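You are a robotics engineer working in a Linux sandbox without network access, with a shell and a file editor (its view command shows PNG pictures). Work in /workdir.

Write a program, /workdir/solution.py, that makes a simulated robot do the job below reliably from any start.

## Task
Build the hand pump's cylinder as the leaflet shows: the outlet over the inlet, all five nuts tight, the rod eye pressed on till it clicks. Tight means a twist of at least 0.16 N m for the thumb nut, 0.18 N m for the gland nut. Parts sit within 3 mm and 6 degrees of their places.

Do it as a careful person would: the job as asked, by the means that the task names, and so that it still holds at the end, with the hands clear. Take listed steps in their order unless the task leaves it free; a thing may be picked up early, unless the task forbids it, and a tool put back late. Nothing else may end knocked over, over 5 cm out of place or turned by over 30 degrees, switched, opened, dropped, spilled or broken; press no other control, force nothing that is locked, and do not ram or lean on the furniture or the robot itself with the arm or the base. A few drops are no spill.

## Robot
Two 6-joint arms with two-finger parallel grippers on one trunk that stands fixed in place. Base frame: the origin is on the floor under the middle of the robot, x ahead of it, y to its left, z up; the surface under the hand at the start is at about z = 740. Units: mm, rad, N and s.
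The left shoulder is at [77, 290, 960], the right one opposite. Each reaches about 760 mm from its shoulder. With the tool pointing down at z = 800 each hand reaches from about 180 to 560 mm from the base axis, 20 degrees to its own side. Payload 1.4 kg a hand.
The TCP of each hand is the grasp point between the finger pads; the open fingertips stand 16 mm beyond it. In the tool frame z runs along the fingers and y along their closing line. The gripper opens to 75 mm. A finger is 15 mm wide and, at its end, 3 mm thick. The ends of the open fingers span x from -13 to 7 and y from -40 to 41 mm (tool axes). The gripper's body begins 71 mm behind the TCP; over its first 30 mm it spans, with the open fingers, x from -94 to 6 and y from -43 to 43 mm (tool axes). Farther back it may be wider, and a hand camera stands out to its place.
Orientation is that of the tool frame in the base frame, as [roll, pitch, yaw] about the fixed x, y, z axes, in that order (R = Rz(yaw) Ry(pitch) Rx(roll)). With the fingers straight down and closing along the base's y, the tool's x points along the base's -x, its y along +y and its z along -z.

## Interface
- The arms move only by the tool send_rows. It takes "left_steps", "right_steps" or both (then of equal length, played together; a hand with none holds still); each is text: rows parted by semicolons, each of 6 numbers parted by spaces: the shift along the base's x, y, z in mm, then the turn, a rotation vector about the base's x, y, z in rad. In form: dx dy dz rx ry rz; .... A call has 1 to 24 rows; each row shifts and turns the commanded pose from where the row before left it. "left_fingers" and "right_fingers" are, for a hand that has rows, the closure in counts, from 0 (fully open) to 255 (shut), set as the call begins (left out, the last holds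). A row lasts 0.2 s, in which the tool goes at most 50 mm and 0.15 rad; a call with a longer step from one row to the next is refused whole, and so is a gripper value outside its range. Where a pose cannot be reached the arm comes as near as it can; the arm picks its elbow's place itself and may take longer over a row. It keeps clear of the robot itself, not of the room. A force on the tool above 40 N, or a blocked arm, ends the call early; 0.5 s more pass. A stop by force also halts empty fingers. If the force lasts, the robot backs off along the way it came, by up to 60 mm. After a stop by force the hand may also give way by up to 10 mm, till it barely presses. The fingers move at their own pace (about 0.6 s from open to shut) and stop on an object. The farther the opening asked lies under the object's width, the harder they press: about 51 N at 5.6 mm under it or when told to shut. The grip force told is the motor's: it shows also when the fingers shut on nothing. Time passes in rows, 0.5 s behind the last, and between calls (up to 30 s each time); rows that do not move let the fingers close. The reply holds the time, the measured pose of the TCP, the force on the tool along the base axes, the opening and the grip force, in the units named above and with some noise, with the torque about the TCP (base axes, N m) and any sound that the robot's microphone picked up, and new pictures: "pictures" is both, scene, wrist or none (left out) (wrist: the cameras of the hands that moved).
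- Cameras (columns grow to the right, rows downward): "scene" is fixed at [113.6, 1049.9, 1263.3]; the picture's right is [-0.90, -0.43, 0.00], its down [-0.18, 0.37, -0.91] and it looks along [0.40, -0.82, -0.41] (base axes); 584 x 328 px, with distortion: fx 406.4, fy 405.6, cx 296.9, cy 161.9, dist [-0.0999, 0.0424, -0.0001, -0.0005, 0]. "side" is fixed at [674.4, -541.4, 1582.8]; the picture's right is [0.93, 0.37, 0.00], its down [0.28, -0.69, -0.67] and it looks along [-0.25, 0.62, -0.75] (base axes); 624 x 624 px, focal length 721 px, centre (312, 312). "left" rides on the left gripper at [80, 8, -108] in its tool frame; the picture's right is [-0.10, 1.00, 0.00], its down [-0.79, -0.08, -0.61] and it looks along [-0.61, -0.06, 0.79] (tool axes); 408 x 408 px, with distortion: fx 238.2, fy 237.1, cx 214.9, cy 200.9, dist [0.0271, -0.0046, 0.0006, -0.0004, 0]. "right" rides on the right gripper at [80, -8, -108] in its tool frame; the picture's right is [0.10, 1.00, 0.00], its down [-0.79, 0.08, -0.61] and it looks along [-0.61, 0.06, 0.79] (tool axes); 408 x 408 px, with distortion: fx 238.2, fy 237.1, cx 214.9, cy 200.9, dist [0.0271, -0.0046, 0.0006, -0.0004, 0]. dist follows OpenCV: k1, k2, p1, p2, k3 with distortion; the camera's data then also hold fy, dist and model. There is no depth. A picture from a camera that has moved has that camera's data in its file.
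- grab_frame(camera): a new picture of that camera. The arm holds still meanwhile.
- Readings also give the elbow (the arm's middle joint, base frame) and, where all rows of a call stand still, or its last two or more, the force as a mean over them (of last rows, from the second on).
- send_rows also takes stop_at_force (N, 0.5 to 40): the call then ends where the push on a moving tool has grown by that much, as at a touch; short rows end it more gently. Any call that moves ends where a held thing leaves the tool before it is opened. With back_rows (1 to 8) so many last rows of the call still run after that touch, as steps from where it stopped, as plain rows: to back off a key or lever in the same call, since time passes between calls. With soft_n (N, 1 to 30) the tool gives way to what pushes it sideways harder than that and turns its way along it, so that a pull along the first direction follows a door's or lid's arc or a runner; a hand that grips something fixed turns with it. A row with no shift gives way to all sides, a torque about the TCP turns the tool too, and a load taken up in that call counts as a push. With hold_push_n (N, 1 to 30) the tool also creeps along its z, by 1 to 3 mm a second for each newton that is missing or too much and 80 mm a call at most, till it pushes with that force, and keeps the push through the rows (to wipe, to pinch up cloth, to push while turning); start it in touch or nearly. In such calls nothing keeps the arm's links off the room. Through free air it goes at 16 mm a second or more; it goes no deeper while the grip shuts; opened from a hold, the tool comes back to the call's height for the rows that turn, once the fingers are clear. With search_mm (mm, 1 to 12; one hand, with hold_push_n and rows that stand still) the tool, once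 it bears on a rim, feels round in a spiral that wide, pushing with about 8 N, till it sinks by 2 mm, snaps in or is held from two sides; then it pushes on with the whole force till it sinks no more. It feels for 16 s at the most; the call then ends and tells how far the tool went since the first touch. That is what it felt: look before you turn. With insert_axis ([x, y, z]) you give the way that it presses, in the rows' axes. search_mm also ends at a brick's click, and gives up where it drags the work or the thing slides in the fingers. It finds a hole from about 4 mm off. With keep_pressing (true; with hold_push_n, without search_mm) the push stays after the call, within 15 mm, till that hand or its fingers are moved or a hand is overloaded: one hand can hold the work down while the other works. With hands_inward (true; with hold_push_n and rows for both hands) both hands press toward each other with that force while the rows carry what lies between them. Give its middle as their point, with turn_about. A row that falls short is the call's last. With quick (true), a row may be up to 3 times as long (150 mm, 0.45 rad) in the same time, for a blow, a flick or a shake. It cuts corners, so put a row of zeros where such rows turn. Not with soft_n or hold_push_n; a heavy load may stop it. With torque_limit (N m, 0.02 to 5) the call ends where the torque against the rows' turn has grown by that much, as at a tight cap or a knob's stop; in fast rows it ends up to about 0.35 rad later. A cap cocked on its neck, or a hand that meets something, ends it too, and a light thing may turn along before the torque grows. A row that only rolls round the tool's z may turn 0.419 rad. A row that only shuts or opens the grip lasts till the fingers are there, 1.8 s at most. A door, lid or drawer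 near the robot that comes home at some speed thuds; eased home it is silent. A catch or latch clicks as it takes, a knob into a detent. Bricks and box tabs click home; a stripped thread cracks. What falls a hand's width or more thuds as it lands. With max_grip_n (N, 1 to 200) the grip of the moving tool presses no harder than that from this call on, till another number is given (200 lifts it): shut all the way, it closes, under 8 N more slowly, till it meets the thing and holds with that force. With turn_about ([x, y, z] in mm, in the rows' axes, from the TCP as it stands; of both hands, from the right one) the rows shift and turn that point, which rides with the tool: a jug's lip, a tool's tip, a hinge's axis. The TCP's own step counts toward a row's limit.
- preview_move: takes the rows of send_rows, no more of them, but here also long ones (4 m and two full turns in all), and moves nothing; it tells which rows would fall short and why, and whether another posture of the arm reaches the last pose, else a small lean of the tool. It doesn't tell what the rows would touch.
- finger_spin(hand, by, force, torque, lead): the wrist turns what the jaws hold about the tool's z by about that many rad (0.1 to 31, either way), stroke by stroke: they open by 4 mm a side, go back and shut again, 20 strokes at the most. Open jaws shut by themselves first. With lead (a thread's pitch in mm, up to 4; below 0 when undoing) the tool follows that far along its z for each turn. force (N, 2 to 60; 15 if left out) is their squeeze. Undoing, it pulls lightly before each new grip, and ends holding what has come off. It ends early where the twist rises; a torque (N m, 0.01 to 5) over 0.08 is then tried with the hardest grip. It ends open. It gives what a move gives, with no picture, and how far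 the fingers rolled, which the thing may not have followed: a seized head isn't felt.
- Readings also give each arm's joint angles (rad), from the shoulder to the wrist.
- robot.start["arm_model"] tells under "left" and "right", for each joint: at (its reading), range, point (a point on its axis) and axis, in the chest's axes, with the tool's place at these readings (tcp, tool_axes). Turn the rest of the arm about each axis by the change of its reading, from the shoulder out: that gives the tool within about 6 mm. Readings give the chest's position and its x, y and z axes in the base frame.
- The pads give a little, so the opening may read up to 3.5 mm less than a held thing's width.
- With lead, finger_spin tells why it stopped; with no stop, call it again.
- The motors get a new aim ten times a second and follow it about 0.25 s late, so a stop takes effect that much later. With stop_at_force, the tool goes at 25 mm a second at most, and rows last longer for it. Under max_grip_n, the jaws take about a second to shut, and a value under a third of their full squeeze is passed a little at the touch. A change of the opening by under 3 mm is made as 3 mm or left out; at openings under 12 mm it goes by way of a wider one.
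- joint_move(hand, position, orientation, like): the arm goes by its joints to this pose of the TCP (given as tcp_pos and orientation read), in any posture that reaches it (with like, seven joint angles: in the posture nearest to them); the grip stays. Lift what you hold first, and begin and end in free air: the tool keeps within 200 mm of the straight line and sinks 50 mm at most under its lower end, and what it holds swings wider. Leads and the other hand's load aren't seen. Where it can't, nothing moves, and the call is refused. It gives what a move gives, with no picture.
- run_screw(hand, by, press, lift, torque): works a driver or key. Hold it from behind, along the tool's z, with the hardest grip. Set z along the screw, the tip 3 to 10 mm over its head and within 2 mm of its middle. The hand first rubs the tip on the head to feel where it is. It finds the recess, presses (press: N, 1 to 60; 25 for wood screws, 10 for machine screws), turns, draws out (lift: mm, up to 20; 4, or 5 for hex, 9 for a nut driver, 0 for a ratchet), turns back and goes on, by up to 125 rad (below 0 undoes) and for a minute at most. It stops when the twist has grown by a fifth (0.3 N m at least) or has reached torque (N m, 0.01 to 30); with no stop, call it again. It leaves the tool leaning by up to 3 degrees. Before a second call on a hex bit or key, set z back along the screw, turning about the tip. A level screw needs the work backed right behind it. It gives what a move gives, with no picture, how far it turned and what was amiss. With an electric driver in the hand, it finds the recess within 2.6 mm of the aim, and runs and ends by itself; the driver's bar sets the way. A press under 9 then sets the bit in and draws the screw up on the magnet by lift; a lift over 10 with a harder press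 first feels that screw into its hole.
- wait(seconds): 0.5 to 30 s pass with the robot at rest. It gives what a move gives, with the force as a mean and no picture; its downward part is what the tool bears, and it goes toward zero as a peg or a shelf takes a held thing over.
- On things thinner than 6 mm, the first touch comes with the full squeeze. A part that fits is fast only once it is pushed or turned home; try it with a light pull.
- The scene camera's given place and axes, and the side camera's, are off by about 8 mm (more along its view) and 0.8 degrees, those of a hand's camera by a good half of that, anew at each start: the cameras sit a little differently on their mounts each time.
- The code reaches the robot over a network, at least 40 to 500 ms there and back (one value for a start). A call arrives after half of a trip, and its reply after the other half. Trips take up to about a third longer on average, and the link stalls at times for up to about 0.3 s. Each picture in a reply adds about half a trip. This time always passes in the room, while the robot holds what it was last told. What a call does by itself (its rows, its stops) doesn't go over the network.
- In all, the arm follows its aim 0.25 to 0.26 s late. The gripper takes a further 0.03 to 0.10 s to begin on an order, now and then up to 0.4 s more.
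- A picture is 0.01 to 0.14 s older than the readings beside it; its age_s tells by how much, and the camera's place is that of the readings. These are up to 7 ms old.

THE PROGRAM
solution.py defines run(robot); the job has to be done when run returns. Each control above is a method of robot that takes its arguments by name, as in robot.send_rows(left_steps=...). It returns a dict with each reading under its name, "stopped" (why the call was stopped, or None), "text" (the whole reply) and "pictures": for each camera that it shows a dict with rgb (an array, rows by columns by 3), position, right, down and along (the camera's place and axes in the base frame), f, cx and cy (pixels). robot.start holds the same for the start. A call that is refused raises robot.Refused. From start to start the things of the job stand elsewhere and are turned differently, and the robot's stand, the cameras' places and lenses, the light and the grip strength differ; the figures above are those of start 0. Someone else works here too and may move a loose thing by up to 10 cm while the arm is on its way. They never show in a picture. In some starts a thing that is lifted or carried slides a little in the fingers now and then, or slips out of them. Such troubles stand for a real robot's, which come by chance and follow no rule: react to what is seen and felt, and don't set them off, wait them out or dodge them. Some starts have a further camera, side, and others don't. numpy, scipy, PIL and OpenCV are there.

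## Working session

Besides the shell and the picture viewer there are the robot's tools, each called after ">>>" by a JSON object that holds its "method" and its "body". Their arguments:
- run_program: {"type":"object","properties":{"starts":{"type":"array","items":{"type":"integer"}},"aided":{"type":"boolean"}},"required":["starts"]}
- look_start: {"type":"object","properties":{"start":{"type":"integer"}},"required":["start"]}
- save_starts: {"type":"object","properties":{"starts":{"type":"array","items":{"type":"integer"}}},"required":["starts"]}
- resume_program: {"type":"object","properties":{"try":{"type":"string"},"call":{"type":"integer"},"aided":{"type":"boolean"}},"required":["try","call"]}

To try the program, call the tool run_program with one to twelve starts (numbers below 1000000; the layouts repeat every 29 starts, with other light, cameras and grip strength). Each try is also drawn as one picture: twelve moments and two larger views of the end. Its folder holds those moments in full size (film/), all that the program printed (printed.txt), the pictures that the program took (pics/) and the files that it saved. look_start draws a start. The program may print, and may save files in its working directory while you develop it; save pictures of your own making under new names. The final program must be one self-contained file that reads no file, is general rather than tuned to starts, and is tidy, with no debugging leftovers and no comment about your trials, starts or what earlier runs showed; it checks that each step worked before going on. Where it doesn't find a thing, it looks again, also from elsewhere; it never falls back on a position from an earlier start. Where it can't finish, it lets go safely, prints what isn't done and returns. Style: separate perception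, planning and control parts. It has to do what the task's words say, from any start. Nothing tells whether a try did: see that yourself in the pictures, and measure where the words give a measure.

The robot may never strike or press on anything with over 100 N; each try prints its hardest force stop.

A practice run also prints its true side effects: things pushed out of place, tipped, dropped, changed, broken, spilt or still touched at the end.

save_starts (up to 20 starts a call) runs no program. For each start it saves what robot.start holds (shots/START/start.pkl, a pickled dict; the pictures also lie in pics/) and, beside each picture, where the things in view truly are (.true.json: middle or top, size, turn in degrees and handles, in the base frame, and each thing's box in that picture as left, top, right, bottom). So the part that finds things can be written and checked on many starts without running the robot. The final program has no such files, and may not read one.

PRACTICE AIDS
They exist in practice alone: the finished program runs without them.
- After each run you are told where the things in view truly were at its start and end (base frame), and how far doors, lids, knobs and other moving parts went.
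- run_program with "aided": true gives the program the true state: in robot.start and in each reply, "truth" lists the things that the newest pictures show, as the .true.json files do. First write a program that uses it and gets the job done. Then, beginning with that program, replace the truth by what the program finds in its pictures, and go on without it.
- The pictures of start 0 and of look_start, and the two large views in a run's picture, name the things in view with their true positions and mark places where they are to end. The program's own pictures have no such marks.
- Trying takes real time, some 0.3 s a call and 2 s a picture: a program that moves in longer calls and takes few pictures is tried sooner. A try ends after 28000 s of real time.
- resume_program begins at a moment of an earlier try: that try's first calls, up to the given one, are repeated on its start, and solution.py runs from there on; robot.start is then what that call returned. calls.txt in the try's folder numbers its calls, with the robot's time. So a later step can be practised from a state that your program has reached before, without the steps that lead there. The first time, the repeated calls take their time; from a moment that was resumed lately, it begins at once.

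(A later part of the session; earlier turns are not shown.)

```bash
cd /workdir; cat src/e_plan.py
```

```text
# ======================================================================================
# Planning: clearance, paths, viewpoints, grasps and the moves of parts
# ======================================================================================

MAIN = "left"  # the hand that builds; the other one hands parts on by way of the table

# How a part is taken: the point between the pads (y > 0: by its wall), its width there,
# how far the fingertips go past that point, and the squeeze. The foot is taken by a rod.
Grip = namedtuple("Grip", "point width depth squeeze")
GRIPS = {
    "foot": Grip((0, 0, 150), 5.6, 9, 60),
    "ball": Grip((0, 0, 9.3), 19, 4.5, 25),
    "barrel seal": Grip((0, 25.7, 2), 5.4, 3.0, 15),
    "barrel": Grip((0, 0, 108), 54, 7, 45),
    "piston": Grip((0, 0, 135), 10, 10, 50),
    "disc": Grip((0, 0, 2), 38, 3.0, 12),
    "head": Grip((0, 0, 28.5), 20, 8, 60),
    "thumb nut": Grip((0, 0, 9.5), 22, 5.5, 35),
    "gland seal": Grip((0, 0, 2.5), 20, 2.5, 12),
    "gland nut": Grip((0, 0, 10), 29, 6.5, 35),
    "buffer": Grip((0, 0, 5.5), 24, 3.5, 18),
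    "eye": Grip((0, 0, 8.5), 18, 6, 50),
    "lump": Grip((0, 0, 9), 32, 5, 20),
}
AZIMUTHS = np.radians(np.arange(-180, 180, 10.0))
SLANTS = np.radians([0, 10, -10, 20, -20, 30, -30, 38, 45, 50, 57, -57, 70, -70, 80, 90, -90, 110, -110, -122, -135])
STAND = [block((-200, 170), (-440, 440), (0, 862)), block((-200, 95), (-150, 150), (0, 955))] + [
    Tube(74, -200, 40, frame=pose(arm_base(hand))) for hand in SIDE]
PARK = {hand: pose(arm_base(hand) + [188, 69 * side, 10], tool_axes(0.35 * side)) for hand, side in SIDE.items()}
JOINT_MARGIN = 0.035  # kept from the limits, for the commands that lead the joints
TRAVEL_MARGIN, HOVER, LANE, MOVE_PRICE = 12.0, 32.0, 76.0, 1.5

# A pose for a part, reached from so far above; slant prices the fingers' angle to the part's axis.
Goal = namedtuple("Goal", "pose rise price slant", defaults=(HOVER, 0.0, 0.0))
Holds = namedtuple("Holds", "cost tools opening")  # each by slant and azimuth
Grasp = namedtuple("Grasp", "hand start hold opening rise")  # the part's pose: start as it lies, hold in the tool


class Mishap(Exception):
    """A step cannot be planned or did not work."""


def link_spheres(hand, q):
    """Spheres along the arm's links and round the wrist's motor, for each row of joint angles."""
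    points, spins, _ = chain(hand, q)
    elbow, fore, wrist = (points[..., k, None, :] for k in (2, 3, 4))
    centres = np.concatenate([elbow + np.linspace(0, 1, 6)[:, None] * (fore - elbow), (fore + wrist) / 2,
                              wrist + np.array([[0], [50], [80]]) * SIDE[hand] * spins[..., 4, None, :]], -2)
    return centres, np.full(centres.shape[-2], 44.0)


def robot_distance(hand, centres, radii):
    """The least distance of spheres from the trunk and from the other arm, which is parked."""
    links = link_spheres(OTHER[hand], joints_for(OTHER[hand], PARK[OTHER[hand]]))[0]
    palm = apply(PARK[OTHER[hand]], [[0, 0, -10], [-44, 0, -70], [40, 0, -115], [-44, 0, -140]])
    gaps = norm(centres[..., None, :] - np.vstack([links, palm])).min(-1) - 85
    trunk = np.min([part.distance(centres.reshape(-1, 3)) for part in STAND], 0).reshape(gaps.shape)
    return (np.minimum(gaps, trunk) - radii).min(-1)


def sweep(a, b):
    """About how far the hand goes between two sets of joint angles."""
    return abs(b - a) @ [500, 450, 400, 250, 220, 70]


def lane_distance(points, start, ends):
    """How near level points come to the lines from a start to each of the ends."""
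    way, offsets = (ends - start)[..., None, :2], (points - start)[:, :2]
    length = norm(way) + 1e-6
    gone = np.clip((offsets * way).sum(-1) / length, np.minimum(25, length), length)
    return norm(offsets - way * (gone / length)[..., None])


class Paths:
    """Where an arm can be, and how it gets there. Like all planning it moves nothing."""

    def __init__(self, world):
        self.world, self.random = world, np.random.default_rng(1)

    def joints(self, hand, T):
        return self.world.arms[hand].joints(T)

    def obstacle_distance(self, points, skip):
        distance = np.min([points[:, 2] - TABLE] + [solid.distance(points) for solid in self.world.fixtures], 0)
        x, y, z = points.T.copy()
        for thing in self.world.things:
            if thing not in skip and thing.carrier not in skip:
                T = self.world.pose_of(thing)
                extent = apply(T, thing.surface)
                low, high = extent.min(0) - 60, extent.max(0) + [60, 60, 25 + 35 * (extent[:, 2].max() > TABLE + 60)]
                near = np.flatnonzero((z < high[2]) & (x > low[0]) & (x < high[0]) & (y > low[1]) & (y < high[1]))
                if len(near):
                    local = apply(inverse(T), points[near])
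                    distance[near] = np.min([distance[near]] + [s.distance(local) for s in thing.shapes], 0)
        return distance

    def clearance(self, hand, q, width, skip=(), carried=None):
        """For each row of joint angles, how far hand, arm and carried points stay from all else.

        The fingertips may come close to what lies under them.
        """
        q = np.atleast_2d(q)
        if len(q) > 100:
            return np.concatenate([self.clearance(hand, half, width, skip, carried) for half in np.array_split(q, 2)])
        if not len(q):
            return np.zeros(0)
        spheres, tools = hand_spheres(hand, round(width)), self.world.arms[hand].tool(q)
        skip = list(skip) + self.world.held_by(hand)
        if carried is not None:
            spheres = np.vstack([spheres, np.c_[carried, np.zeros(len(carried))]])
        links, link_radii = link_spheres(hand, q)
        centres = np.concatenate([apply(tools, spheres[:, :3]), links], 1)
        radii = np.r_[spheres[:, 3], link_radii]
        gaps = self.obstacle_distance(centres.reshape(-1, 3), skip).reshape(len(q), -1) - radii
        tips = np.flatnonzero(spheres[:, 2] > 5)
        raised = self.obstacle_distance(centres[:, tips].reshape(-1, 3) + 9 * EZ, skip).reshape(len(q), -1)
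        gaps[:, tips] = np.where(gaps[:, tips] > 0.2, raised, gaps[:, tips] - 0.2)
        coarse = np.r_[0, np.flatnonzero(radii > 15), np.flatnonzero(radii == 6)[::5]]
        return np.minimum(gaps.min(1), robot_distance(hand, centres[:, coarse], radii[coarse]))

    def route(self, hand, start, goal, width, lowest=TABLE):
        """Joint angles to pass through from start to goal, clear of everything; loads stay over the table."""
        held, model = self.world.held_by(hand), self.world.arms[hand]
        carried = apply(held[0].local, held[0].surface) if held else None
        ends = np.minimum(self.clearance(hand, [start, goal], width, carried=carried) - 1, TRAVEL_MARGIN)
        lowest = min(lowest, model.tool(np.array([start, goal]))[:, 2, 3].min()) - 8

        def is_clear(a, b):
            q = a + np.linspace(0, 1, 2 + int(sweep(a, b) / 18))[:, None] * (b - a)
            needed = np.minimum(np.minimum(ends[0] + 0.05 * sweep(start, q), ends[1] + 0.05 * sweep(goal, q)),
                                TRAVEL_MARGIN)
            return (model.tool(q)[:, 2, 3] > lowest).all() and (
                self.clearance(hand, q, width, carried=carried) >= needed).all()

        nodes, known = np.array([start, goal]), {}
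        for scatter in (0.0, 0.12, 0.25, 0.4, 0.6):
            if scatter:
                t = self.random.choice([0, 0, 0.3, 0.5, 0.7, 1, 1], (80, 1))
                new = start + t * (goal - start) + scatter * self.random.normal([0, -0.8, 0, 0, 0, 0], 0.7, (80, 6))
                new = np.vstack([self.joints(hand, shifted(model.tool(nodes[:2]), 250 * scatter * EZ)), new])
                new = new[joint_room(new) > JOINT_MARGIN]
                if held and scatter < 0.5:
                    new = new[self.world.room_at(origin(model.tool(new))) > 30]
                nodes = np.vstack([nodes, new[self.clearance(hand, new, width, carried=carried) > 16][:20]])
            lengths = sweep(nodes[:, None], nodes[None]) + 40
            for _ in range(70):
                for (i, j), clear in known.items():
                    lengths[i, j] = lengths[j, i] = lengths[i, j] if clear else np.inf
                before = shortest_path(lengths, indices=1, return_predecessors=True)[1]
                if before[0] < 0:
                    break
                order = [0]
                while order[-1] != 1:
                    order.append(before[order[-1]])
                for leg in zip(order, order[1:]):
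                    if leg not in known:
                        known[leg] = is_clear(*nodes[list(leg)])
                    if not known[leg]:
                        break
                else:
                    return nodes[order]
        raise Mishap(f"no clear path for the {hand} arm")

    def viewpoint(self, point, eyes, hands, lowest, slope=0.6, distance=200.0):
        """The hand and joint angles for a look at a point: at about this slope, and not from where the eyes were."""
        turns = np.array(list(itertools.product(np.arange(-1.6, 1.7, 0.4), np.arange(-0.6, 1.0, 0.2), (-0.4, 0, 0.4))))
        spots = np.array([[30, 0, 60], [20, 0, 100], [5, 0, 140], [-50, 0, 130], [-20, 0, 200], [-90, 0, 200],
                          [-60, 0, 280], [-170, 0, 260]], float)  # where the point lies in the tool frame
        options = []
        for hand in hands:
            yaw = heading(hand, point)
            R = about(about(EZ, yaw) @ EX, turns[:, 2]) @ tool_axes(yaw, turns[:, 1], turns[:, 0])
            tools = (pose(point, R)[:, None] @ pose(-spots)).reshape(-1, 4, 4)
            q, rays = self.joints(hand, tools), origin(tools @ self.world.arms[hand].mount()) - point
            cost = (abs(norm(rays) - distance) / 70 + 2.5 * abs(np.arccos(unit(rays)[:, 2]) - slope)
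                    + sweep(self.world.readings[hand].joints, q) / 700
                    + sum(3 * np.exp(-(norm(unit(rays) - unit(eye - point)) / 0.45) ** 2) for eye in eyes))
            able = (joint_room(q) > JOINT_MARGIN) & (tools[:, 2, 3] > lowest) & (rays[:, 2] + point[2] > lowest)
            options += [(cost[i], hand, q[i], point + rays[i]) for i in np.flatnonzero(able)]
        hidden = []
        for _, hand, q, eye in sorted(options, key=lambda option: option[0])[:400]:
            if self.clearance(hand, q, 75)[0] > 20:
                if not self.world.screened(point, eye):
                    return hand, q
                hidden.append((hand, q))
        if hidden:
            return hidden[0]
        raise Mishap("no place to look from")


class Planner(Paths):
    """Which part goes where next, and how it is held."""

    def __init__(self, world):
        super().__init__(world)
        self.site = None  # where the foot is still to go

    def columns(self, hand, tools, rise):
        """The joint angles on the way straight down to each tool pose, and the cost of these postures."""
        q = self.joints(hand, shifted(tools[..., None, :, :], np.array([0, 0.15, 0.45, 1])[:, None] * rise * EZ))
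        room = joint_room(q).min(-1)
        cost = 3 * np.exp(-abs(room) / 0.06) + 0.6 * abs(q[..., 0, 4] - np.pi / 2) + 0.2 * abs(q[..., 0, 5])
        return q, np.where(room > JOINT_MARGIN, cost, np.inf)

    def crowding(self, hand, q, width, skip):
        """The cost of how near each such way down comes to other things."""
        gap = self.clearance(hand, q[:, 0], width, skip)
        for level in range(1, q.shape[1]):
            gap[gap > 1.5] = np.minimum(gap[gap > 1.5], self.clearance(hand, q[gap > 1.5, level], width, skip))
        return np.where(gap > 1.5, 6 * np.exp(-abs(gap) / 3.5), np.inf)

    def holds(self, hand, kind, goal, skip):
        """The ways to hold a part that is at a goal. Of a round part only the best at each slant is sought."""
        grip, T = GRIPS[kind], goal.pose
        level = np.arctan2(T[2, 1], T[2, 0]) if abs(T[2, 2]) < 0.99 else 0.0
        azimuth, slant = np.meshgrid(AZIMUTHS + level, SLANTS)
        R, points = axes(T) @ tool_axes(azimuth, slant), apply(T, about(EZ, azimuth) @ np.array(grip.point, float))
        down = np.maximum(-R[..., 2, 2], 0.01)
        along = -0.5 - np.clip(R[..., 2, 0] / 0.5, -1, 1) * (4 if grip.depth < 4 else 1.5)
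        corner = np.minimum(*((x - along) * R[..., 2, 0] for x in FINGER[0, 1:3]))
        floor = T[2, 3] + 18.8 if kind == "head" else self.world.floor_under(points)
        depth = np.minimum(grip.depth, (points[..., 2] + corner - floor - 0.8) / down)
        tools = pose(points, R) @ pose(np.stack([-along, 0 * along, depth - 16], -1))
        q, posture = self.columns(hand, tools, goal.rise)
        posture += 0.8 * (1 - down) + 3 * abs(R[..., 2, 1]) + goal.slant * slant ** 2
        lowest = (apply(tools, [[83, 0, -116], [-88, 0, -55], [-58, 0, -40]])[..., 2] - [22, 3, 2]).min(-1)
        pending = np.isfinite(posture) & (down > 0.1) & (abs(R[..., 2, 1]) < 0.36) & (depth > 0) & (lowest > TABLE)
        cost, opening, batch = np.full(posture.shape, np.inf), np.zeros(posture.shape), 1
        while pending.any():
            now = pending & (np.argsort(np.argsort(np.where(pending, posture, np.inf))) < batch)
            pending &= ~now
            for spare, price in ((14, 0.0), (7, 0.7)):
                now &= cost > posture + price
                new = posture[now] + price + self.crowding(hand, q[now], grip.width + spare, skip)
                opening[now] = np.where(new < cost[now], grip.width + spare, opening[now])
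                cost[now] = np.minimum(new, cost[now])
            if kind not in KEYED:
                pending &= posture < cost.min(1, keepdims=True) - 0.5
            batch *= 4
        return Holds(cost, tools, opening)

    def resting_goal(self, kind, T, price=0.0):
        """A pose on the table, reached from above the part's top."""
        top = apply(T, SURFACE[kind])[:, 2].max() - apply(T, GRIPS[kind].point)[2]
        return Goal(T, max(HOVER, top + GRIPS[kind].depth + 14), price)

    def free_places(self, thing, hand, radius, count, reach=390):
        """Places for a part, clear of all else and of the foot's way, that suit this hand and the main one."""
        world, places = self.world, GRID[::6, ::6].reshape(-1, 3)
        others = np.vstack([apply(world.pose_of(other), other.surface) for other in world.things
                            if other is not thing and other.kind != "board"] + [world.rack()]
                           + [solid.surface(10.0) for solid in world.fixtures])
        foot = origin(world.the("foot").local)
        pump = foot if self.site is None else self.site
        gap = np.min([KDTree(others[:, :2]).query(places[:, :2])[0], abs(world.off_board(places)) + 8,
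                      world.room_at(places) - 20, lane_distance(places, foot, pump) - LANE], 0) - radius
        tall = KDTree(np.vstack([others[others[:, 2] > TABLE + 60], pump + ROD_PLACES])[:, :2]).query(places[:, :2])[0]
        shadow = lane_distance(pump[None], arm_base(MAIN), places)[:, 0]
        cost = (sum(((reach_of(name, places) - reach) / 90) ** 2 for name in {hand, MAIN})
                + 3 * np.exp(-abs(gap) / 20) + 10 * np.exp(-tall / 45) + 6 * np.exp(-shadow / 50)
                + 2 * np.exp((250 - places[:, 0]) / 30) + norm(places - world.middle_of(thing)) / 500)
        cost[gap < 15], found = np.inf, []
        while len(found) < count and np.isfinite(cost.min()):
            found.append(places[cost.argmin()])
            cost[norm(places - found[-1]) < 55] = np.inf
        return found

    def stopovers(self, thing, hands, tilt):
        """Goals on the table for a part with its axis at this angle, in degrees, to the vertical."""
        kind, lying = thing.kind, 0 < tilt < 180
        turns = np.arange(0, 360, 45 if lying else 90 if kind in KEYED else 360)
        radius = norm((SURFACE[kind] - MIDDLE[kind]) * [1, 1, lying]).max()
        places = [place for hand in hands for reach in ((440, 520) if tilt else (390,))
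                  for place in self.free_places(thing, hand, radius, 1 if lying else 2 if kind in KEYED else 4, reach)]
        return [self.resting_goal(kind, self.world.resting(kind, R, place), tilt / 30) for place in places
                for R in about(EZ, np.radians(turns)) @ about(EY, np.radians(tilt))]

    def refuges(self, thing, hand):
        """Goals for putting a held part down: as it can rest, or else as it is turned now."""
        R = axes(self.world.pose_of(thing))
        return [goal for tilt in RESTS.get(thing.kind, (0,)) for goal in self.stopovers(thing, [hand], tilt)] + [
            self.resting_goal(thing.kind, self.world.resting(thing.kind, R, place), 20.0)
            for place in self.free_places(thing, hand, norm(thing.surface - MIDDLE[thing.kind]).max(), 3)]

    def next_move(self, thing, goals=(), skip=()):
        """The first move on the cheapest way to the goals, or, without goals, out of the way.

        Gives the grasp, and the stopover on the table if the part cannot go there at once.
        """
        kind, T, skip = thing.kind, self.world.pose_of(thing), [thing, *skip]
        flipped = T @ pose(2 * MIDDLE[kind], about(EX, np.pi))
        starts = [self.resting_goal(kind, S) for S in [T] + [flipped] * int(kind in TWO_WAY and tilt_of(T) > 0.5)]
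        nodes, holds, costs = [], [], []

        def include(new, hands):
            for node in new:
                nodes.append(node)
                holds.append({hand: self.holds(hand, kind, node, skip) for hand in hands})
                cost = np.array([holds[-1][hand].cost if hand in hands else holds[-1][MAIN].cost + np.inf for hand in SIDE])
                if kind == "ball" and new is goals:
                    cost[:] = cost.min((1, 2), keepdims=True)
                costs.append(cost if kind in KEYED else cost.min(2, keepdims=True))

        include(starts, SIDE)
        include(goals, [MAIN])
        takers = [hand for hand in SIDE if any(np.isfinite(found[hand].cost).any() for found in holds[:len(starts)])]
        best, fixed = (np.inf,), len(nodes)
        for stage, tilt in enumerate((None,) + RESTS.get(kind, (0,)) if takers else ()):
            if tilt is not None:
                include(self.stopovers(thing, takers, tilt), {MAIN, *takers})
            flat = np.array(costs).reshape(len(nodes), -1)
            legs = np.array([(row + flat).min(1) for row in flat]) + MOVE_PRICE * (2 if kind == "ball" else 1)
            to_go = np.array([node.price + (0 if goals else found[MAIN].cost.min()) for node, found in zip(nodes, holds)])
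            to_go[:len(starts)] = to_go[fixed if goals else len(nodes):] = np.inf
            for _ in range(3 if goals else 0):
                to_go[fixed:] = np.minimum(to_go, (legs + to_go).min(1))[fixed:]
            total = (legs + to_go)[:len(starts)]
            best = total.min(), *np.unravel_index(total.argmin(), total.shape)
            if best[0] < 4.5 + 7 * stage:
                break
        if not np.isfinite(best[0]):
            raise Mishap(f"no way to move the {kind}")
        _, start, end = best
        both = np.array([holds[start][hand].cost for hand in SIDE]) + costs[end]
        side, *way = np.unravel_index(both.argmin(), both.shape)
        hand, way = list(SIDE)[side], tuple(way)
        found, S = holds[start][hand], starts[start].pose
        self.dbg = best[0], np.degrees(SLANTS[way[0]]), found.cost[way]
        grasp = Grasp(hand, S, inverse(found.tools[way]) @ S, found.opening[way], starts[start].rise)
        return grasp, nodes[end] if end >= fixed else None

    def placing(self, hand, thing, goals):
        """The best of the goals for a part as it is held now, turned about the vertical as suits the arm."""
        best = np.inf, None
        for goal in goals:
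            spins = np.zeros(1) if thing.kind in KEYED or 0.5 < tilt_of(goal.pose) < 2.6 else AZIMUTHS
            rolls = np.zeros(1) if thing.kind in KEYED or len(spins) > 1 else AZIMUTHS
            poses = pose(origin(goal.pose), about(EZ, spins) @ axes(goal.pose) @ about(EZ, rolls))
            q, cost = self.columns(hand, shifted(poses @ inverse(thing.local), 3 * EZ), goal.rise - 3)
            able = np.isfinite(cost)
            cost[able] += goal.price + np.maximum(*(self.crowding(hand, q[able], GRIPS[thing.kind].width + spare, [thing])
                                                    for spare in (-2, 7)))
            if cost.min() < best[0]:
                best = cost.min(), goal._replace(pose=poses[cost.argmin()])
        if best[1] is None:
            raise Mishap(f"the {thing.kind} cannot be placed as it is held")
        return best[1]

    def taking_cost(self, thing, skip=()):
        goal = self.resting_goal(thing.kind, self.world.pose_of(thing))
        return min(self.holds(hand, thing.kind, goal, [thing, *skip]).cost.min() for hand in SIDE)

    def site_cost(self, places):
        """How ill a place suits the building: it must be on the table, and the arm must reach high over it."""
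        r, room = reach_of(MAIN, places), self.world.room_at(places)
        cost = (((r - 315) / 30) ** 4 + (np.maximum(85 - room, 0) / 16) ** 2 + 3 * np.exp((250 - places[..., 0]) / 15)
                + 3 * np.maximum(-0.45 - heading(MAIN, places), 0))
        return np.where((room > 38) & (r < 385), cost, np.inf)

    def choose_site(self):
        """Sets where the foot is to go, if anywhere; gives the parts in its way, the easiest first."""
        world, start = self.world, origin(self.world.the("foot").local)
        places = GRID[::3, ::3].reshape(-1, 3)
        places = places[self.site_cost(places) < 40]
        lanes = start + np.linspace(0.3, 1, 8)[:, None, None] * (places - start)
        places = places[(world.off_board(lanes) > LANE).all(0)]
        cost, blocked, prices = self.site_cost(places) + norm(places - start) / 100 + 4, {}, {}
        for solid in world.fixtures:
            cost[solid.distance(places) < 150] = np.inf
        for thing in world.loose():
            points = apply(thing.local, thing.surface)
            shadow = places + 45 * unit((places - arm_base(MAIN)) * [1, 1, 0])
            blocked[thing] = ((lane_distance(points, start, places).min(1) < LANE)
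                              | (norm((shadow - world.middle_of(thing))[:, :2]) < 105))
            if blocked[thing].any():
                prices[thing] = min(self.taking_cost(thing), 25) + (4 if thing.kind in LARGE else 2.5)
                cost += prices[thing] * blocked[thing]
        if not len(places) or cost.min() >= self.site_cost(start):
            self.site = None
            return []
        self.site = places[cost.argmin()]
        return sorted((thing for thing in blocked if blocked[thing][cost.argmin()]), key=prices.get)

    def towing_grasp(self):
        """The grasp of a leading rod by which the foot is drawn to its site."""
        foot, best = self.world.the("foot"), (np.inf, None)
        way = (self.site - origin(foot.local)) * [1, 1, 0]
        for place in ROD_PLACES:
            trailing = 1 - unit(axes(foot.local) @ place) @ unit(way)
            if trailing < 0.9:
                rod = foot.local @ pose(place)
                here = self.holds(MAIN, "foot", Goal(rod, 42.0, slant=1.5), [])
                cost = here.cost + self.holds(MAIN, "foot", Goal(shifted(rod, way), 42.0), [foot]).cost + 6 * trailing
                at = np.unravel_index(cost.argmin(), cost.shape)
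                if cost[at] < best[0]:
                    self.dbg = cost[at], np.degrees(SLANTS[at[0]]), trailing
                    best = cost[at], Grasp(MAIN, foot.local, inverse(here.tools[at]) @ foot.local, here.opening[at], 42.0)
        if best[1] is None:
            raise Mishap("no way to move the foot")
        return best[1]

    def seat_goals(self, kind, place):
        """Where a part may be let go in the pump; one that is dropped in goes as low as the rods allow."""
        seat, foot = SEATS[kind], self.world.the("foot").local
        heights = seat.release + (np.arange(0, 40, 5) if kind in DROPPED else np.zeros(1))
        return [Goal(foot @ pose(place + z * EZ), seat.above - z, (z - seat.release) / 12, seat.slant) for z in heights]
```

```bash
cd /workdir; cat src/d_detect.py
```

```text
# ======================================================================================
# Perception: the search for the parts
# ======================================================================================

Guess = namedtuple("Guess", "score kind pose")


def tint(rgb):
    """Red over green and green over blue, as logarithms."""
    return -np.diff(np.log(rgb + 6.0), axis=-1)


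def square(half, step):
    ticks = np.arange(-half, half + 0.1, step)
    return np.array([(x, y, 0) for x in ticks for y in ticks])


def largest_patch(mask):
    labels, count = ndimage.label(mask)
    return labels == 1 + np.bincount(labels.ravel())[1:].argmax() if count else mask


def middle_value(layers):
    """The median of a list of maps, leaving out NaN; 0 where nothing else is left."""
    rows = []
    for row in zip(*layers):
        ordered = np.sort(np.float32(row), 0)
        count = np.isfinite(ordered).sum(0, keepdims=True)
        rows.append(sum(np.take_along_axis(ordered, np.maximum(k, 0), 0)[0] for k in ((count - 1) // 2, count // 2)))
    return np.nan_to_num(np.array(rows) / 2)


class Sight:
    """A view made ready for a search: its camera, its true colours, and the pixels still unexplained."""

    def __init__(self, world, view, white, things):
        self.view, self.camera, self.colours = view, world.camera_of(view), view.smooth / np.float32(white)
        self.past_hand = view.past_hand(world.arms[view.hand].mount())
        free = self.past_hand.astype(np.uint8)
        solids = [(apply(world.pose_of(thing), shape.surface(8.0)), shape.opaque and thing.kind != "board")
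                  for thing in things for shape in thing.shapes]
        for points, filled in solids + [(solid.surface(30.0), True) for solid in world.fixtures]:
            ahead = (points - origin(self.camera)) @ self.camera[:3, 2] > 30
            if filled and ahead.sum() > 2:
                cv2.fillConvexPoly(free, cv2.convexHull(view.pixels(self.camera, points[ahead]).astype(np.int32)), 0)
        for thing in (thing for thing in things if thing.kind in ("board", "barrel")):
            at = view.pixels(self.camera, bare_outline(view, self.camera, thing.shapes, world.pose_of(thing), 1).points)
            free[tuple(at[view.inside(at)].round().astype(int).T[::-1])] = 0
        self.free = ndimage.binary_erosion(free, iterations=3)
        self.clutter = cv2.GaussianBlur(view.edge_maps().max(0) * self.free / np.float32(255), (0, 0), 5)

    def distance_to(self, point):
        """How far the camera is from a point; infinite if the picture does not show it."""
        pixel, offset = self.view.pixels(self.camera, point), point - origin(self.camera)
        shown = self.view.inside(pixel, 10) and self.past_hand[int(pixel[1]), int(pixel[0])]
        return norm(offset) if shown and offset @ self.camera[:3, 2] > 30 else np.inf

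    def from_above(self, image, mask, height=0.0):
        """An image's values on the grid; NaN outside the mask and where the sight is too flat."""
        pixels = self.view.pixels(self.camera, GRID + height * EZ)
        shown = (sample(mask.astype(np.float32), pixels) > 0.99) & self.view.inside(pixels)
        values = sample(image, pixels)
        values[~shown | (norm(GRID - origin(self.camera)) > 2.4 * (self.camera[2, 3] - TABLE))] = np.nan
        return np.float16(values)

    def contrasts(self, world):
        """How much the picture changes round each pixel that shows the table."""
        fine, coarse = (cv2.GaussianBlur(self.colours, (0, 0), sigma) for sigma in (1.0, 3.0))
        pixels = np.moveaxis(np.indices(self.free.shape)[::-1, 2::4, 2::4], 0, -1)
        room = world.room_at(self.view.on_plane(self.camera, pixels, TABLE)).reshape(pixels.shape[:2])
        shown = self.free & (cv2.resize(room, self.free.shape[::-1]) > 16)
        return cv2.GaussianBlur(np.minimum(View.contrast(fine, coarse), 0.2) * shown, (0, 0), 3)

    def evidence(self, shapes, poses):
        """For like-turned poses near each other, the sum and the count of their outline's edge evidence."""
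        middle = poses[len(poses) // 2]
        outline = bare_outline(self.view, self.camera, shapes, middle, 3.5)
        outline = Outline(*(rows[::1 + len(rows) // 90] for rows in outline))
        pixels = self.view.pixels(self.camera, outline.points + (origin(poses) - origin(middle))[:, None])
        at = tuple(np.moveaxis(np.clip(np.round(pixels).astype(int), 0, self.view.size - 1), -1, 0)[::-1])
        evidence = self.view.edge_evidence(pixels, self.view.projected(self.camera, outline)[1])
        return ((evidence - 0.4 * self.clutter[at]) * self.free[at]).sum(1), self.free[at].sum(1)

    def colour_of(self, kind, T):
        """The tint of what lies at a pose, and its brightness against what is round it."""
        centre = SURFACE[kind].mean(0)
        inside, outside = (sample(self.colours, self.view.pixels(self.camera, points)[None])[0] for points in (
            apply(T, centre + (0.9 if kind == "barrel seal" else 0.75) * (SURFACE[kind] - centre)),
            apply(T, centre) + about(EZ, np.arange(20)) @ EX * (np.ptp(SURFACE[kind], axis=0).max() / 2 + 14)))
        return np.r_[np.median(tint(inside), 0), np.log((np.median(inside.max(1)) + 6) / (np.median(outside.max(1)) + 6))]

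    def wood_rim(self):
        """The pixels at which the largest wood-coloured patch on the table borders on something else."""
        free = self.past_hand.copy()
        places = self.view.on_plane(self.camera, np.argwhere(free)[:, ::-1], TABLE)
        free[free] = (abs(places[:, :2] - [500, 0]) < [370, 620]).all(1)
        colours = cv2.GaussianBlur(self.colours, (0, 0), 1.0)
        wood = free & (norm((tint(colours) - [0.34, 0.42]) / [0.14, 0.22]) < 1) & (colours[..., 0] > 45)
        patch = largest_patch(ndimage.binary_opening(wood, iterations=3))
        if not patch.any() or np.percentile(colours[patch, 0], 70) < 1.2 * np.percentile(colours[free, 2], 70):
            return np.zeros((0, 2))
        rim = cv2.findContours(patch.astype(np.uint8), cv2.RETR_EXTERNAL, cv2.CHAIN_APPROX_NONE)[0][0][:, 0]
        hull, inner = cv2.convexHull(rim), ndimage.binary_erosion(free, iterations=3)
        return np.array([p for p in rim[::4].astype(float) if inner[int(p[1]), int(p[0])]
                         and cv2.pointPolygonTest(hull, tuple(p), True) < 2.5]).reshape(-1, 2)


def nearest_sights(sights, point, count):
    nearest = sorted(sights, key=lambda sight: sight.distance_to(point))[:count]
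    return [sight for sight in nearest if sight.distance_to(point) < 750]


def ranked(guesses):
    return sorted(guesses, key=lambda guess: -guess.score)


def scan(sights, kind, poses, shapes=None):
    """The best of like-turned poses, by the edges under its outline in all sights."""
    total, count = np.sum([sight.evidence(shapes or SHAPES[kind], poses) for sight in sights], 0)
    score = total / (count + 25)
    return Guess(score.max(), kind, poses[score.argmax()])


def discoloured(sights, guess):
    """How far the colour at a guess lies from its kind's."""
    if guess.kind not in COLOURS:
        return 0.0
    colour = np.median([sight.colour_of(guess.kind, guess.pose) for sight in sights], 0)
    return norm((colour - np.clip(colour, *COLOURS[guess.kind])) * [1.5, 1, 0.5])


def attitudes(kind, tilts, step):
    """The ways a part may be turned with its axis at these angles to the vertical, in steps of degrees."""
    spins = (0, 45, 90, 135) if kind == "eye" else (0,)
    return [Rotation.from_euler("ZYZ", (azimuth, tilt, spin), degrees=True).as_matrix()
            for tilt in tilts if tilt <= 90 or kind not in TWO_WAY
            for azimuth in range(0, 360 if 0 < tilt < 180 else 1, step) for spin in spins]


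class Finder:
    """Finds things in views, and enters them in the world."""

    def __init__(self, world):
        self.world, self.white = world, dict.fromkeys(SIDE, 1.0)

    def sights(self, views, sought=None):
        things = [thing for thing in self.world.things if sought is None or sought not in (thing, thing.carrier)]
        return [Sight(self.world, view, self.white[view.hand], things) for view in views]

    def review(self, views, things):
        """Learns from earlier views of these things; gives their fits."""
        present, fits = dict(self.world.readings), []
        for view in views:
            self.world.note(view.hand, view.reading)
            fits += [self.world.measure(view, thing) for thing in things]
        for hand, reading in present.items():
            self.world.note(hand, reading)
        return [fit for fit in fits if fit]

    def balance(self, views):
        """Takes each camera's colour cast from the grey table."""
        for hand in SIDE:
            sights = [Sight(self.world, view, 1.0, []) for view in views if view.hand == hand]
            colours = np.vstack([sight.from_above(sight.colours, sight.past_hand)[110:290:4, 100:500:4].reshape(-1, 3)
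                                 for sight in sights])
            colours = colours[colours.min(1) > 25]
            for _ in range(3):
                off = norm(tint(colours) - np.median(tint(colours), 0))
                colours = colours[off <= np.percentile(off, 70)]
            self.white[hand] = colours.mean(0) / colours.mean()

    def find_board(self, views):
        """Finds the board by its colour; this also brings the arms' errors down to a few mm."""
        world, seen = self.world, []
        for sight in self.sights(views):
            rim = sight.wood_rim()
            if len(rim) > 30:
                points = sight.view.on_plane(sight.camera, rim, TABLE + BOARD_TOP)[:, :2].astype(np.float32)
                seen.append((abs(cv2.contourArea(points) / (230 * 190) - 1), sight.view, rim, cv2.minAreaRect(points)))
        seen = sorted((one for one in seen if one[0] < 0.5 and max(one[3][1]) < 280), key=lambda one: one[0])
        if {view.hand for _, view, _, _ in seen} != set(SIDE):
            return
        centre, sides, angle = seen[0][3]
        start = pose([*centre, TABLE], about(EZ, np.radians(angle + 90 * (sides[0] < sides[1]))))
        board, present = world.add("board", start, [40, 40, 0.3], 0.001, 0.2), dict(world.readings)
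        for _, view, rim, _ in seen:
            world.note(view.hand, view.reading)
            T, camera = world.pose_of(board), world.camera_of(view)
            G, blur = world.gradient_in_view(view, board, origin(T)), np.diag([3.0, 3, 5, 0.02, 0.02, 0.015]) ** 2
            root = np.linalg.cholesky(G @ world.covariance @ G.T + blur)

            def misfit(x):
                points = view.on_plane(inverse(nudged(T, root @ x)) @ camera, rim, BOARD_TOP)
                return np.r_[(abs(points[:, :2]) - [115, 95]).max(1) / 4, x / 2]

            fit = least_squares(misfit, np.zeros(6), loss="soft_l1")
            if np.median(abs(fit.fun)) < 0.7 and norm(fit.x) < 5:
                J = fit.jac[:-6] @ np.linalg.inv(root)
                information = np.linalg.solve(np.eye(6) + J.T @ J @ blur, J.T @ J)
                world.correct(G, information, information @ root @ fit.x)
        world.readings = present
        self.review(views, [board])

    def map_table(self, views):
        """Finds how far the grey top extends, and the bright leaflet that stands on it."""
        layers = [sight.from_above(sight.colours, sight.past_hand) for sight in self.sights(views)]
        picture = cv2.GaussianBlur(middle_value(layers), (0, 0), 1.5)
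        level, grey = picture.mean(-1), norm(tint(picture)) < 0.2
        level /= np.median(level[grey & (level > 25)])
        top = grey & (level > 0.25)
        top[cell_of(apply(self.world.the("board").local, square(120, 1.0) * [1, 0.85, 1]))] = True
        top = ndimage.binary_fill_holes(largest_patch(ndimage.binary_opening(top, iterations=3)))
        self.world.table_room = CELL * ndimage.distance_transform_edt(top)
        bright = (level > 1.3) & (norm(tint(picture) - 0.07) < 0.2)
        for thing in self.world.things:
            bright &= norm(GRID - origin(thing.local)) > 0.85 * np.ptp(thing.surface[:, :2], axis=0).max()
        step = np.stack([ndimage.gaussian_filter(np.log(level + 0.1), 2.0, order) for order in ((1, 0), (0, 1))], -1)
        rim = bright & ndimage.binary_dilation(~bright & grey & (level > 0.4), iterations=2) & (norm(step) > 0.025)
        points, normals, best = GRID[rim], np.c_[unit(step[rim]), np.zeros(rim.sum())], (0, None)
        for R in about(EZ, np.radians(np.arange(-80, 81.0))):
            local = points[normals @ R[:, 0] > 0.95] @ R
            lined = abs(local[:, None, 0] - np.arange(300, 950, 2.0)) < 3
            if lined.sum(0).max() > best[0]:
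                best = lined.sum(0).max(), R, local[lined[:, lined.sum(0).argmax()]]
        if best[0] > 40:
            _, R, edge = best
            front, (first, last) = edge[:, 0].mean(), np.percentile(edge[:, 1], [2, 98])
            self.world.fixtures = [Solid([R @ [front + x, y, TABLE + z] for x, z in LEAFLET_SECTION
                                          for y in (first - 12, max(last, first + LEAFLET_WIDTH) + 12)])]

    def enter(self, views, guess):
        """Adds a thing to the world; one that is near a resting pose is taken to be in it."""
        world, kind, T = self.world, guess.kind, guess.pose
        axis, middle = T[:3, 2], apply(T, MIDDLE[kind])
        rest = min(np.radians(RESTS.get(kind, (0,))), key=lambda tilt: abs(tilt - tilt_of(T)))
        flat = abs(rest - tilt_of(T)) < (0.1 if abs(world.off_board(middle)) < 16 else 0.2) and kind != "eye"
        if flat:
            R = turn_between(axis, unit(axis * [1, 1, 0]) * np.sin(rest) + EZ * np.cos(rest)) @ axes(T)
            T = world.resting(kind, R, middle)
            if middle[2] > apply(T, MIDDLE[kind])[2] + 4:
                T = pose(middle - R @ MIDDLE[kind], R)
        thing = world.add(kind, T, [2, 2, 0.3 if flat and kind not in SEALS else 0.8], 0.002 if flat else 0.06, 0.05)
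        thing.score = guess.score
        self.review(views, [thing])
        if kind in SEALS and thing.local[2, 3] > TABLE + BOARD_TOP + 3:
            world.pegs.append(apply(thing.local, 1.5 * thing.surface))
        return thing

    def guess_large(self, views, kind, tilts=(0,), near=None):
        """The likeliest pose of a large part: first by what is round its axis, then by its corners and pipe."""
        world, shapes = self.world, SHAPES[kind]
        sights = self.sights(views, *world.every(kind))
        axial = [shape for shape in shapes if isinstance(shape, Tube) and not origin(shape.frame).any()]
        guesses = [Guess(0.0, kind, pose())]
        for place in GRID[12::24, 12::24].reshape(-1, 3):
            places = place + square(24, 2 if tilts == (0,) else 4)
            places = places[world.table_room[cell_of(places)] > 15]
            seeing = nearest_sights(sights, place, 4)
            if len(places) and seeing and (near is None or norm((place - near)[:2]) < 220):
                best = ranked(scan(seeing, kind, world.resting(kind, R, places), axial)
                              for R in attitudes(kind, tilts, 6))[0]
                guesses.append(best._replace(score=best.score - discoloured(seeing, best)))
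        if len(axial) == len(shapes) or len(guesses) < 7:
            return ranked(guesses)[0]
        best = ranked(scan(nearest_sights(sights, origin(T), 4) or sights, kind,
                           pose(origin(T) + square(6, 2), about(EZ, yaw)))
                      for _, _, T in ranked(guesses)[:6] for yaw in np.radians(np.arange(0, 90, 4)))[0]
        pipes = [shape for shape in shapes if isinstance(shape, Tube) and shape.frame[2, 2] < 0.5]
        quarters = best.pose @ pose(R=about(EZ, np.arange(4) * np.pi / 2))
        return best._replace(pose=ranked(scan(sights, kind, T[None], pipes) for T in quarters)[0].pose)

    def spots(self, views):
        """The places on the table where something small and unexplained lies, the clearest first."""
        world = self.world
        layers = [sight.from_above(sight.contrasts(world), ~ndimage.binary_opening(~sight.free, iterations=5), 12)
                  for sight in self.sights(views)]
        contrast = cv2.GaussianBlur(middle_value(layers), (0, 0), 1.5)
        usable = (world.table_room > 14) & (np.minimum(*(reach_of(hand, GRID) for hand in SIDE)) < 780)
        contrast -= np.median(contrast[usable & (contrast > 0)])
        peaks = (contrast == ndimage.maximum_filter(contrast, 17)) & (contrast > 0.006) & usable
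        return GRID[peaks][np.argsort(-contrast[peaks])][:32] + 12 * EZ

    def explained(self, place):
        return any(norm((apply(self.world.pose_of(thing), thing.surface) - place)[:, :2]).min() < 8
                   or norm((self.world.middle_of(thing) - place)[:2]) < np.ptp(thing.surface[:, 1]) / 2
                   for thing in self.world.things if thing.kind != "board" and thing.carrier is None)

    def settled(self, sights, guess):
        """A guess fitted to all sights at once, and scored by how much of its outline then lies on edges."""
        T, shapes = guess.pose, SHAPES[guess.kind]
        for shift, tilt in ((2.0, 0.15), (1.0, 0.08), (0.7, 0.04), (0.5, 0.02)):
            pivot, spread = apply(T, MIDDLE[guess.kind]), np.diag([shift] * 3 + [tilt] * 3) ** 2
            outlines = [(sight, self.world.outline(sight.view, shapes, T, spacing=2.0)) for sight in sights]
            fits = [refined(sight.view, sight.camera, outline, pivot, spread, np.zeros(6))
                    for sight, outline in outlines if len(outline.points) > 8]
            information, pull = np.linalg.inv(spread), np.zeros(6)
            for fit in fits:
                damping = np.linalg.inv(np.eye(6) + fit.information @ np.diag([0.25] * 3 + [0] * 3))
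                information, pull = information + damping @ fit.information, pull + damping @ fit.pull
            T = nudged(pose(pivot), np.linalg.solve(information, pull)) @ pose(-pivot) @ T
        score = sum(fit.quality * fit.count for fit in fits) / (sum(fit.count for fit in fits) + 15 * len(sights))
        return Guess(score - discoloured(sights, guess._replace(pose=T)), guess.kind, T)

    def guess_small(self, views, place):
        """The likeliest small part and its pose at a place."""
        world, guesses = self.world, [Guess(0.0, None, None)]
        views = sorted(views, key=lambda view: norm(origin(world.camera_of(view)) - place)
                       + 1000 * ~view.inside(view.pixels(world.camera_of(view), place)))
        sights = nearest_sights(self.sights(views[:7]), place, 3)
        for kind in set(PARTS) - set(LARGE) if sights else ():
            poses = world.resting(kind, np.eye(3), place + square(30 if kind == "barrel seal" else 15, 1.5))
            first = ranked(scan(sights, kind, shifted(poses, lift * EZ)) for lift in (0, 4, 8))[0]
            if discoloured(sights, first) > 0.35:
                continue
            middle, tries = apply(first.pose, MIDDLE[kind]), [(first, 0.0)]
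            if kind in RESTS:
                leaning = [(22, 45, 68), (112, 135, 158)] * int(abs(world.off_board(middle)) < 20)
                places = middle + square(9 if kind == "eye" else 6, 1.5)
                tries = [(guess, 0.02 * (len(tilts) > 1) + 0.02 * (tilts != ((90,) if kind == "eye" else (0,))))
                         for tilts in [(tilt,) for tilt in RESTS[kind]] + leaning
                         for guess in ranked(scan(sights, kind, world.resting(kind, R, places))
                                             for R in attitudes(kind, tilts, 20))[:4 if kind == "eye" else 1]]
            for guess, doubt in tries:
                guess = self.settled(sights, guess)
                guesses.append(guess._replace(score=guess.score - doubt))
        self.dbg = ranked(guesses)
        return ranked(guesses)[0]
```

```bash
cd /workdir; ls runs | tail -12; for s in 0 1 2 4 6 7; do echo "== $s"; tail -n 3 runs/033_start$s/printed.txt | cut -c1-600; done; cat exp/lg.sh exp/ed.py exp/lib.py | head -80
```

```text
029_start8
030_start0
031_start0
032_start0
033_start0
033_start1
033_start2
033_start4
033_start6
033_start7
034_start0
034_start1
== 0
[641] the thumb nut does not go down.
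[641] Stopped a step failed too often
survey@62 missing [], ball@98 z19, barrel seal@193 z27 tilt12, barrel@223 z27, piston@289 z44, disc@315 z60, head@368 z137, thumb nut@388 z162, r@423 z155 t=1857.5 pics=384 real=3316 cpu=259 mem=369
== 1
[405] the disc cannot be reached as it seemed.
[405] Stopped a step failed too often
survey@53 missing [], ball@91 z16, barrel seal@136 z29 tilt13, barrel@179 z27, piston@240 z44 t=1154.0 pics=189 real=1369 cpu=157 mem=368
== 2
[1530] the thumb nut does not go on.
[1530] Stopped a step failed too often
survey@58 missing [], ball@146 z20, barrel seal@182 z20 tilt32, barrel@433 z28, piston@455 z44, disc@486 z60, head@874 z137, thumb nut@893 z162, r@939 z154 t=3684.2 pics=830 real=8570 cpu=415 mem=367
== 4
[511] the head does not go down.
[511] Stopped a step failed too often
survey@56 missing [], ball@86 z19, barrel seal@97 z28 tilt9, barrel@128 z27, piston@150 z44, disc@173 z60 t=1149.1 pics=283 real=2207 cpu=183 mem=377
== 6
[182] the barrel cannot be reached.
[182] Stopped a step failed too often
survey@87 missing ['eye'], ball@152 z22, barrel seal@182 z33 t=767.2 pics=107 real=1110 cpu=338 mem=367
== 7
[576] Stopped a step failed too often
[576] the thumb nut slipped out of the fingers.
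survey@53 missing [], ball@89 z19, barrel seal@128 z28 tilt13, barrel@155 z27, piston@185 z44, disc@220 z60, head@321 z137, thumb nut@335 z162, r@367 z155 t=1601.2 pics=321 real=2987 cpu=199 mem=370
#!/bin/sh
awk -v a=$2 -v b=$3 '$1>=a && $1<=b' /workdir/runs/$1/log.txt | grep -v "  force [0-9]" | sed 's/  */ /g' | cut -c1-${4:-130}
def sub(f,a,b):
    import glob
    f=f if '/' in f else glob.glob(f'/workdir/src/{f}_*.py')[0]
    s=open(f).read();assert s.count(a)==1,(f,a,s.count(a));open(f,'w').write(s.replace(a,b))
def swap(f,start,end,new):
    """replace from the line that holds start up to (not including) the text end"""
    import glob
    f=f if '/' in f else glob.glob(f'/workdir/src/{f}_*.py')[0]
    s=open(f).read();assert s.count(start)==1,(f,start,s.count(start));i=s.index(start);j=s.index(end,i+1) if end else len(s);open(f,'w').write(s[:i]+new+s[j:])
import sys,pickle,glob,time,json,os
for _f in sorted(glob.glob('/workdir/src/*.py')): exec(compile(open(_f).read(),_f,'exec'))
from PIL import Image
np.set_printoptions(precision=2,suppress=True,linewidth=170)
NAME={'valve ball':'ball','barrel seal':'barrel seal','clear barrel':'barrel','pump piston':'piston','valve disc':'disc','cylinder head':'head','gland seal':'gland seal','rubber buffer':'buffer','thumb nut':'thumb nut','gland nut':'gland nut','rod eye':'eye','cylinder foot':'foot','parts board':'board'}
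def true_things(truth):
    out=[]
    for t in truth:
        k=NAME.get(t['name'])
        if not k: continue
        T=pose([*t['centre'][:2],t['foot_top_z'][0]],about(EZ,np.radians(t['yaw'])))
        if k=='board': T[2,3]=740
        if k in('foot','head'): T=T@pose([-12.5,0,0])
        if not any(o[0]==k and norm(origin(o[1])-origin(T))<.1 for o in out): out.append((k,T,t))
    return out
def shot_truth(s): return true_things([t for f in glob.glob(f'/workdir/shots/{s}/pics/*.true.json') for t in json.load(open(f))['things']])
def sheet(ims,cols,name='/workdir/v/a.png'):
    h=max(i.shape[0] for i in ims);w=max(i.shape[1] for i in ims);W=np.zeros((h*((len(ims)+cols-1)//cols),w*cols,3),np.uint8)
    for i,im in enumerate(ims): W[(i//cols)*h:(i//cols)*h+im.shape[0],(i%cols)*w:(i%cols)*w+im.shape[1]]=im
    Image.fromarray(W).save(name)
def overlay(W,v,k=2,gamma=.7,fingers=True):
    im=cv2.resize((255*(v.rgb/255.)**gamma).astype(np.uint8),None,fx=k,fy=k,interpolation=cv2.INTER_CUBIC);cam=W.camera_of(v)
    for t in W.things+[v.hand]*fingers:
        o=W.outline(v,t.shapes if t!=v.hand else [FingerPair(v.reading.width)],W.pose_of(t),t)
        for u in v.pixels(cam,o.points): cv2.circle(im,tuple((((u+.5)*k-.5)*16).astype(int)),10,(0,255,0),-1,cv2.LINE_AA,4)
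    return im
def read_pose(o,h): return pose(o[h+'_tcp_pos'],Rotation.from_euler('xyz',o[h+'_orientation']).as_matrix())
```

```bash
cd /workdir/exp; ./lg.sh 033_start2 874 975 150 | head -120
```

```text
 874 released ((0.82), (12.5), 242) [ 0.07 0.82 138.98]
 874 ===== 6 fit ('thumb nut', 0) 2002.9
 874 move thumb nut left [ 2.24 10. 0.27] from [361.76 165.39 739.46] 0 to None
 875 hover thumb nut ((0.76), (0.6), 54)
 877 miss [1.29 0.44 1.89]
 878 width 21.8
 879 held ((0.77), (0.1), 60) [ 0.12 -0.01 0.05 -0. -0. 0. ] 21.8
 883 miss [-0.61 0.3 -0.42]
 884 line [ 33.84 33.36 168.84] [0.5 1.8] [-0.1, -0.2, 5.3] 
 885 press [ 33.65 33.34 168.86] [0.6 1.5] [-2.2, 0.6, 4.8] 
 886 drive [ 33.99 34.63 164.74] [0.1 1.4] [-1.9, 0.4, -1.7] 
 887 press [ 33.76 34.72 164.24] [0.3 1.2] [0.4, -0.3, -1.2] 
 888 press [ 33.77 35.26 163.37] [0.3 1.2] [-0.6, 0.3, 0.9] 
 889 press [ 33.62 35.07 163.28] [0.1 1.1] [0.5, 0.4, 1.9] 
 890 press [ 33.63 35. 163.5 ] [0. 1.2] [0.2, -0.1, 1.7] 
 893 released ((0.89), (0.6), 59) [ 33.89 34.08 164.38]
 893 ===== 7 run down ('thumb nut', 0) 2045.1
 893 spanner 0.17 3.84
 896 miss [ 0.36 -0.43 0.06]
 897 stroke 162.98 22.2 -31.01 [-1.7, 0.4, -0.6]
 899 stroke 162.41 22.0 -37.37 [-1.1, 1.8, 0.1]
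 901 stroke 161.98 21.8 -38.75 [-2.7, 0.3, 2.8]
 903 stroke 161.55 22.2 -37.23 [-2.4, 1.5, 0.4]
 905 stroke 160.9 22.0 -32.74 [-2.5, 1.1, 0.3]
 907 stroke 160.25 21.8 -35.98 [-2.0, 0.3, 0.3]
 909 stroke 159.73 22.2 -39.9 [-2.4, 0.4, -0.6]
 911 stroke 159.17 22.0 -32.2 [-2.9, 0.5, 0.0]
 913 stroke 158.6 22.0 -40.81 [-2.7, 0.3, -1.2]
 915 stroke 157.92 22.2 -39.05 [-1.7, 1.2, -0.8]
 917 stroke 157.68 22.0 -40.37 [-2.8, 0.9, -0.3]
 919 stroke 156.78 22.0 -35.96 [-3.4, 1.3, -0.9]
 921 stroke 156.41 22.2 -40.08 [-1.7, 0.0, 0.1]
 923 [923] stopped in row 11 (left hand): the held thing left the tool; the commanded pose is now the measured one
 924 stroke 156.4 0.0 0.18 [0.7, 0.9, 0.4]
 926 !! the thumb nut is not between the fingers.
 926 spanner 0.35 3.67
 930 miss [-0.85 -0.32 1.2 ]
 931 stroke 155.37 22.5 -50.51 [-2.0, -0.4, 1.7]
 933 stroke 155.66 21.5 -78.34 [-1.8, -0.8, 3.3]
 935 moved foot [-0.72 2.4 0.3 -0. 0.01 -0.1 ] 0.4 14.33 0.52
 935 stroke 155.21 19.0 -70.33 [-3.1, 1.3, 3.2]
 937 stroke 155.46 22.2 -56.33 [-0.5, 1.1, 2.3]
 939 ===== 8 fit ('thumb nut', 2) 2201.8
 939 move thumb nut left [ 2.13 10. 0.23] from [341.61 122.11 739.9 ] 0 to None
 940 hover thumb nut ((0.75), (0.2), 58)
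 942 miss [-0.28 1.52 -2.45]
 945 miss [-0.57 -1.79 0.72]
 946 width 22.0
 947 held ((0.87), (0.2), 53) [-0.23 -0.02 -0.12 0. 0. -0. ] 22.0
 951 miss [-0.38 -0.26 0.09]
 952 line [-33.82 -33.56 167.93] [-0.1 1. ] [-0.2, -1.1, 3.7] 
 953 press [-33.62 -33.11 167.61] [0.1 1. ] [2.7, 0.6, 4.0] 
 954 drive [-33.7 -33.66 167.27] [-0.1 0.3] [-2.8, -2.5, 3.2] 
 955 drive [-33.82 -34.06 167.17] [0.1 0.8] [2.3, 1.2, 0.5] 
 958 miss [ 0.23 -0.12 -0.13]
 959 line [-34.21 -33.27 167.58] [-0.3 1. ] [1.3, 0.9, 4.0] 
 960 press [-34.03 -32.83 167.34] [-0. 0.8] [1.0, 0.3, 5.2] 
 961 drive [-33.93 -32.32 166.88] [-0.3 0.6] [1.5, -0.9, 0.8] 
 962 drive [-33.55 -32.29 166.78] [0.5 0.6] [3.1, 0.3, 0.4] 
 965 miss [ 0.16 0.66 -0.05]
 966 line [-34.83 -33.9 168.64] [0.1 0.8] [-0.4, 0.1, 5.1] 
 967 press [-34.83 -33.77 168.41] [0.3 0.8] [-0.3, 1.4, 5.1] 
 968 drive [-33.45 -34.43 168.11] [-0.3 0.5] [1.3, 0.1, 0.5] 
 969 drive [-32.21 -36.04 168.49] [-0.6 0.9] [3.0, 0.7, 1.7] 
 972 miss [-0.1 -1.16 0.67]
 975 miss [-2.4 0.75 -1.16]
```

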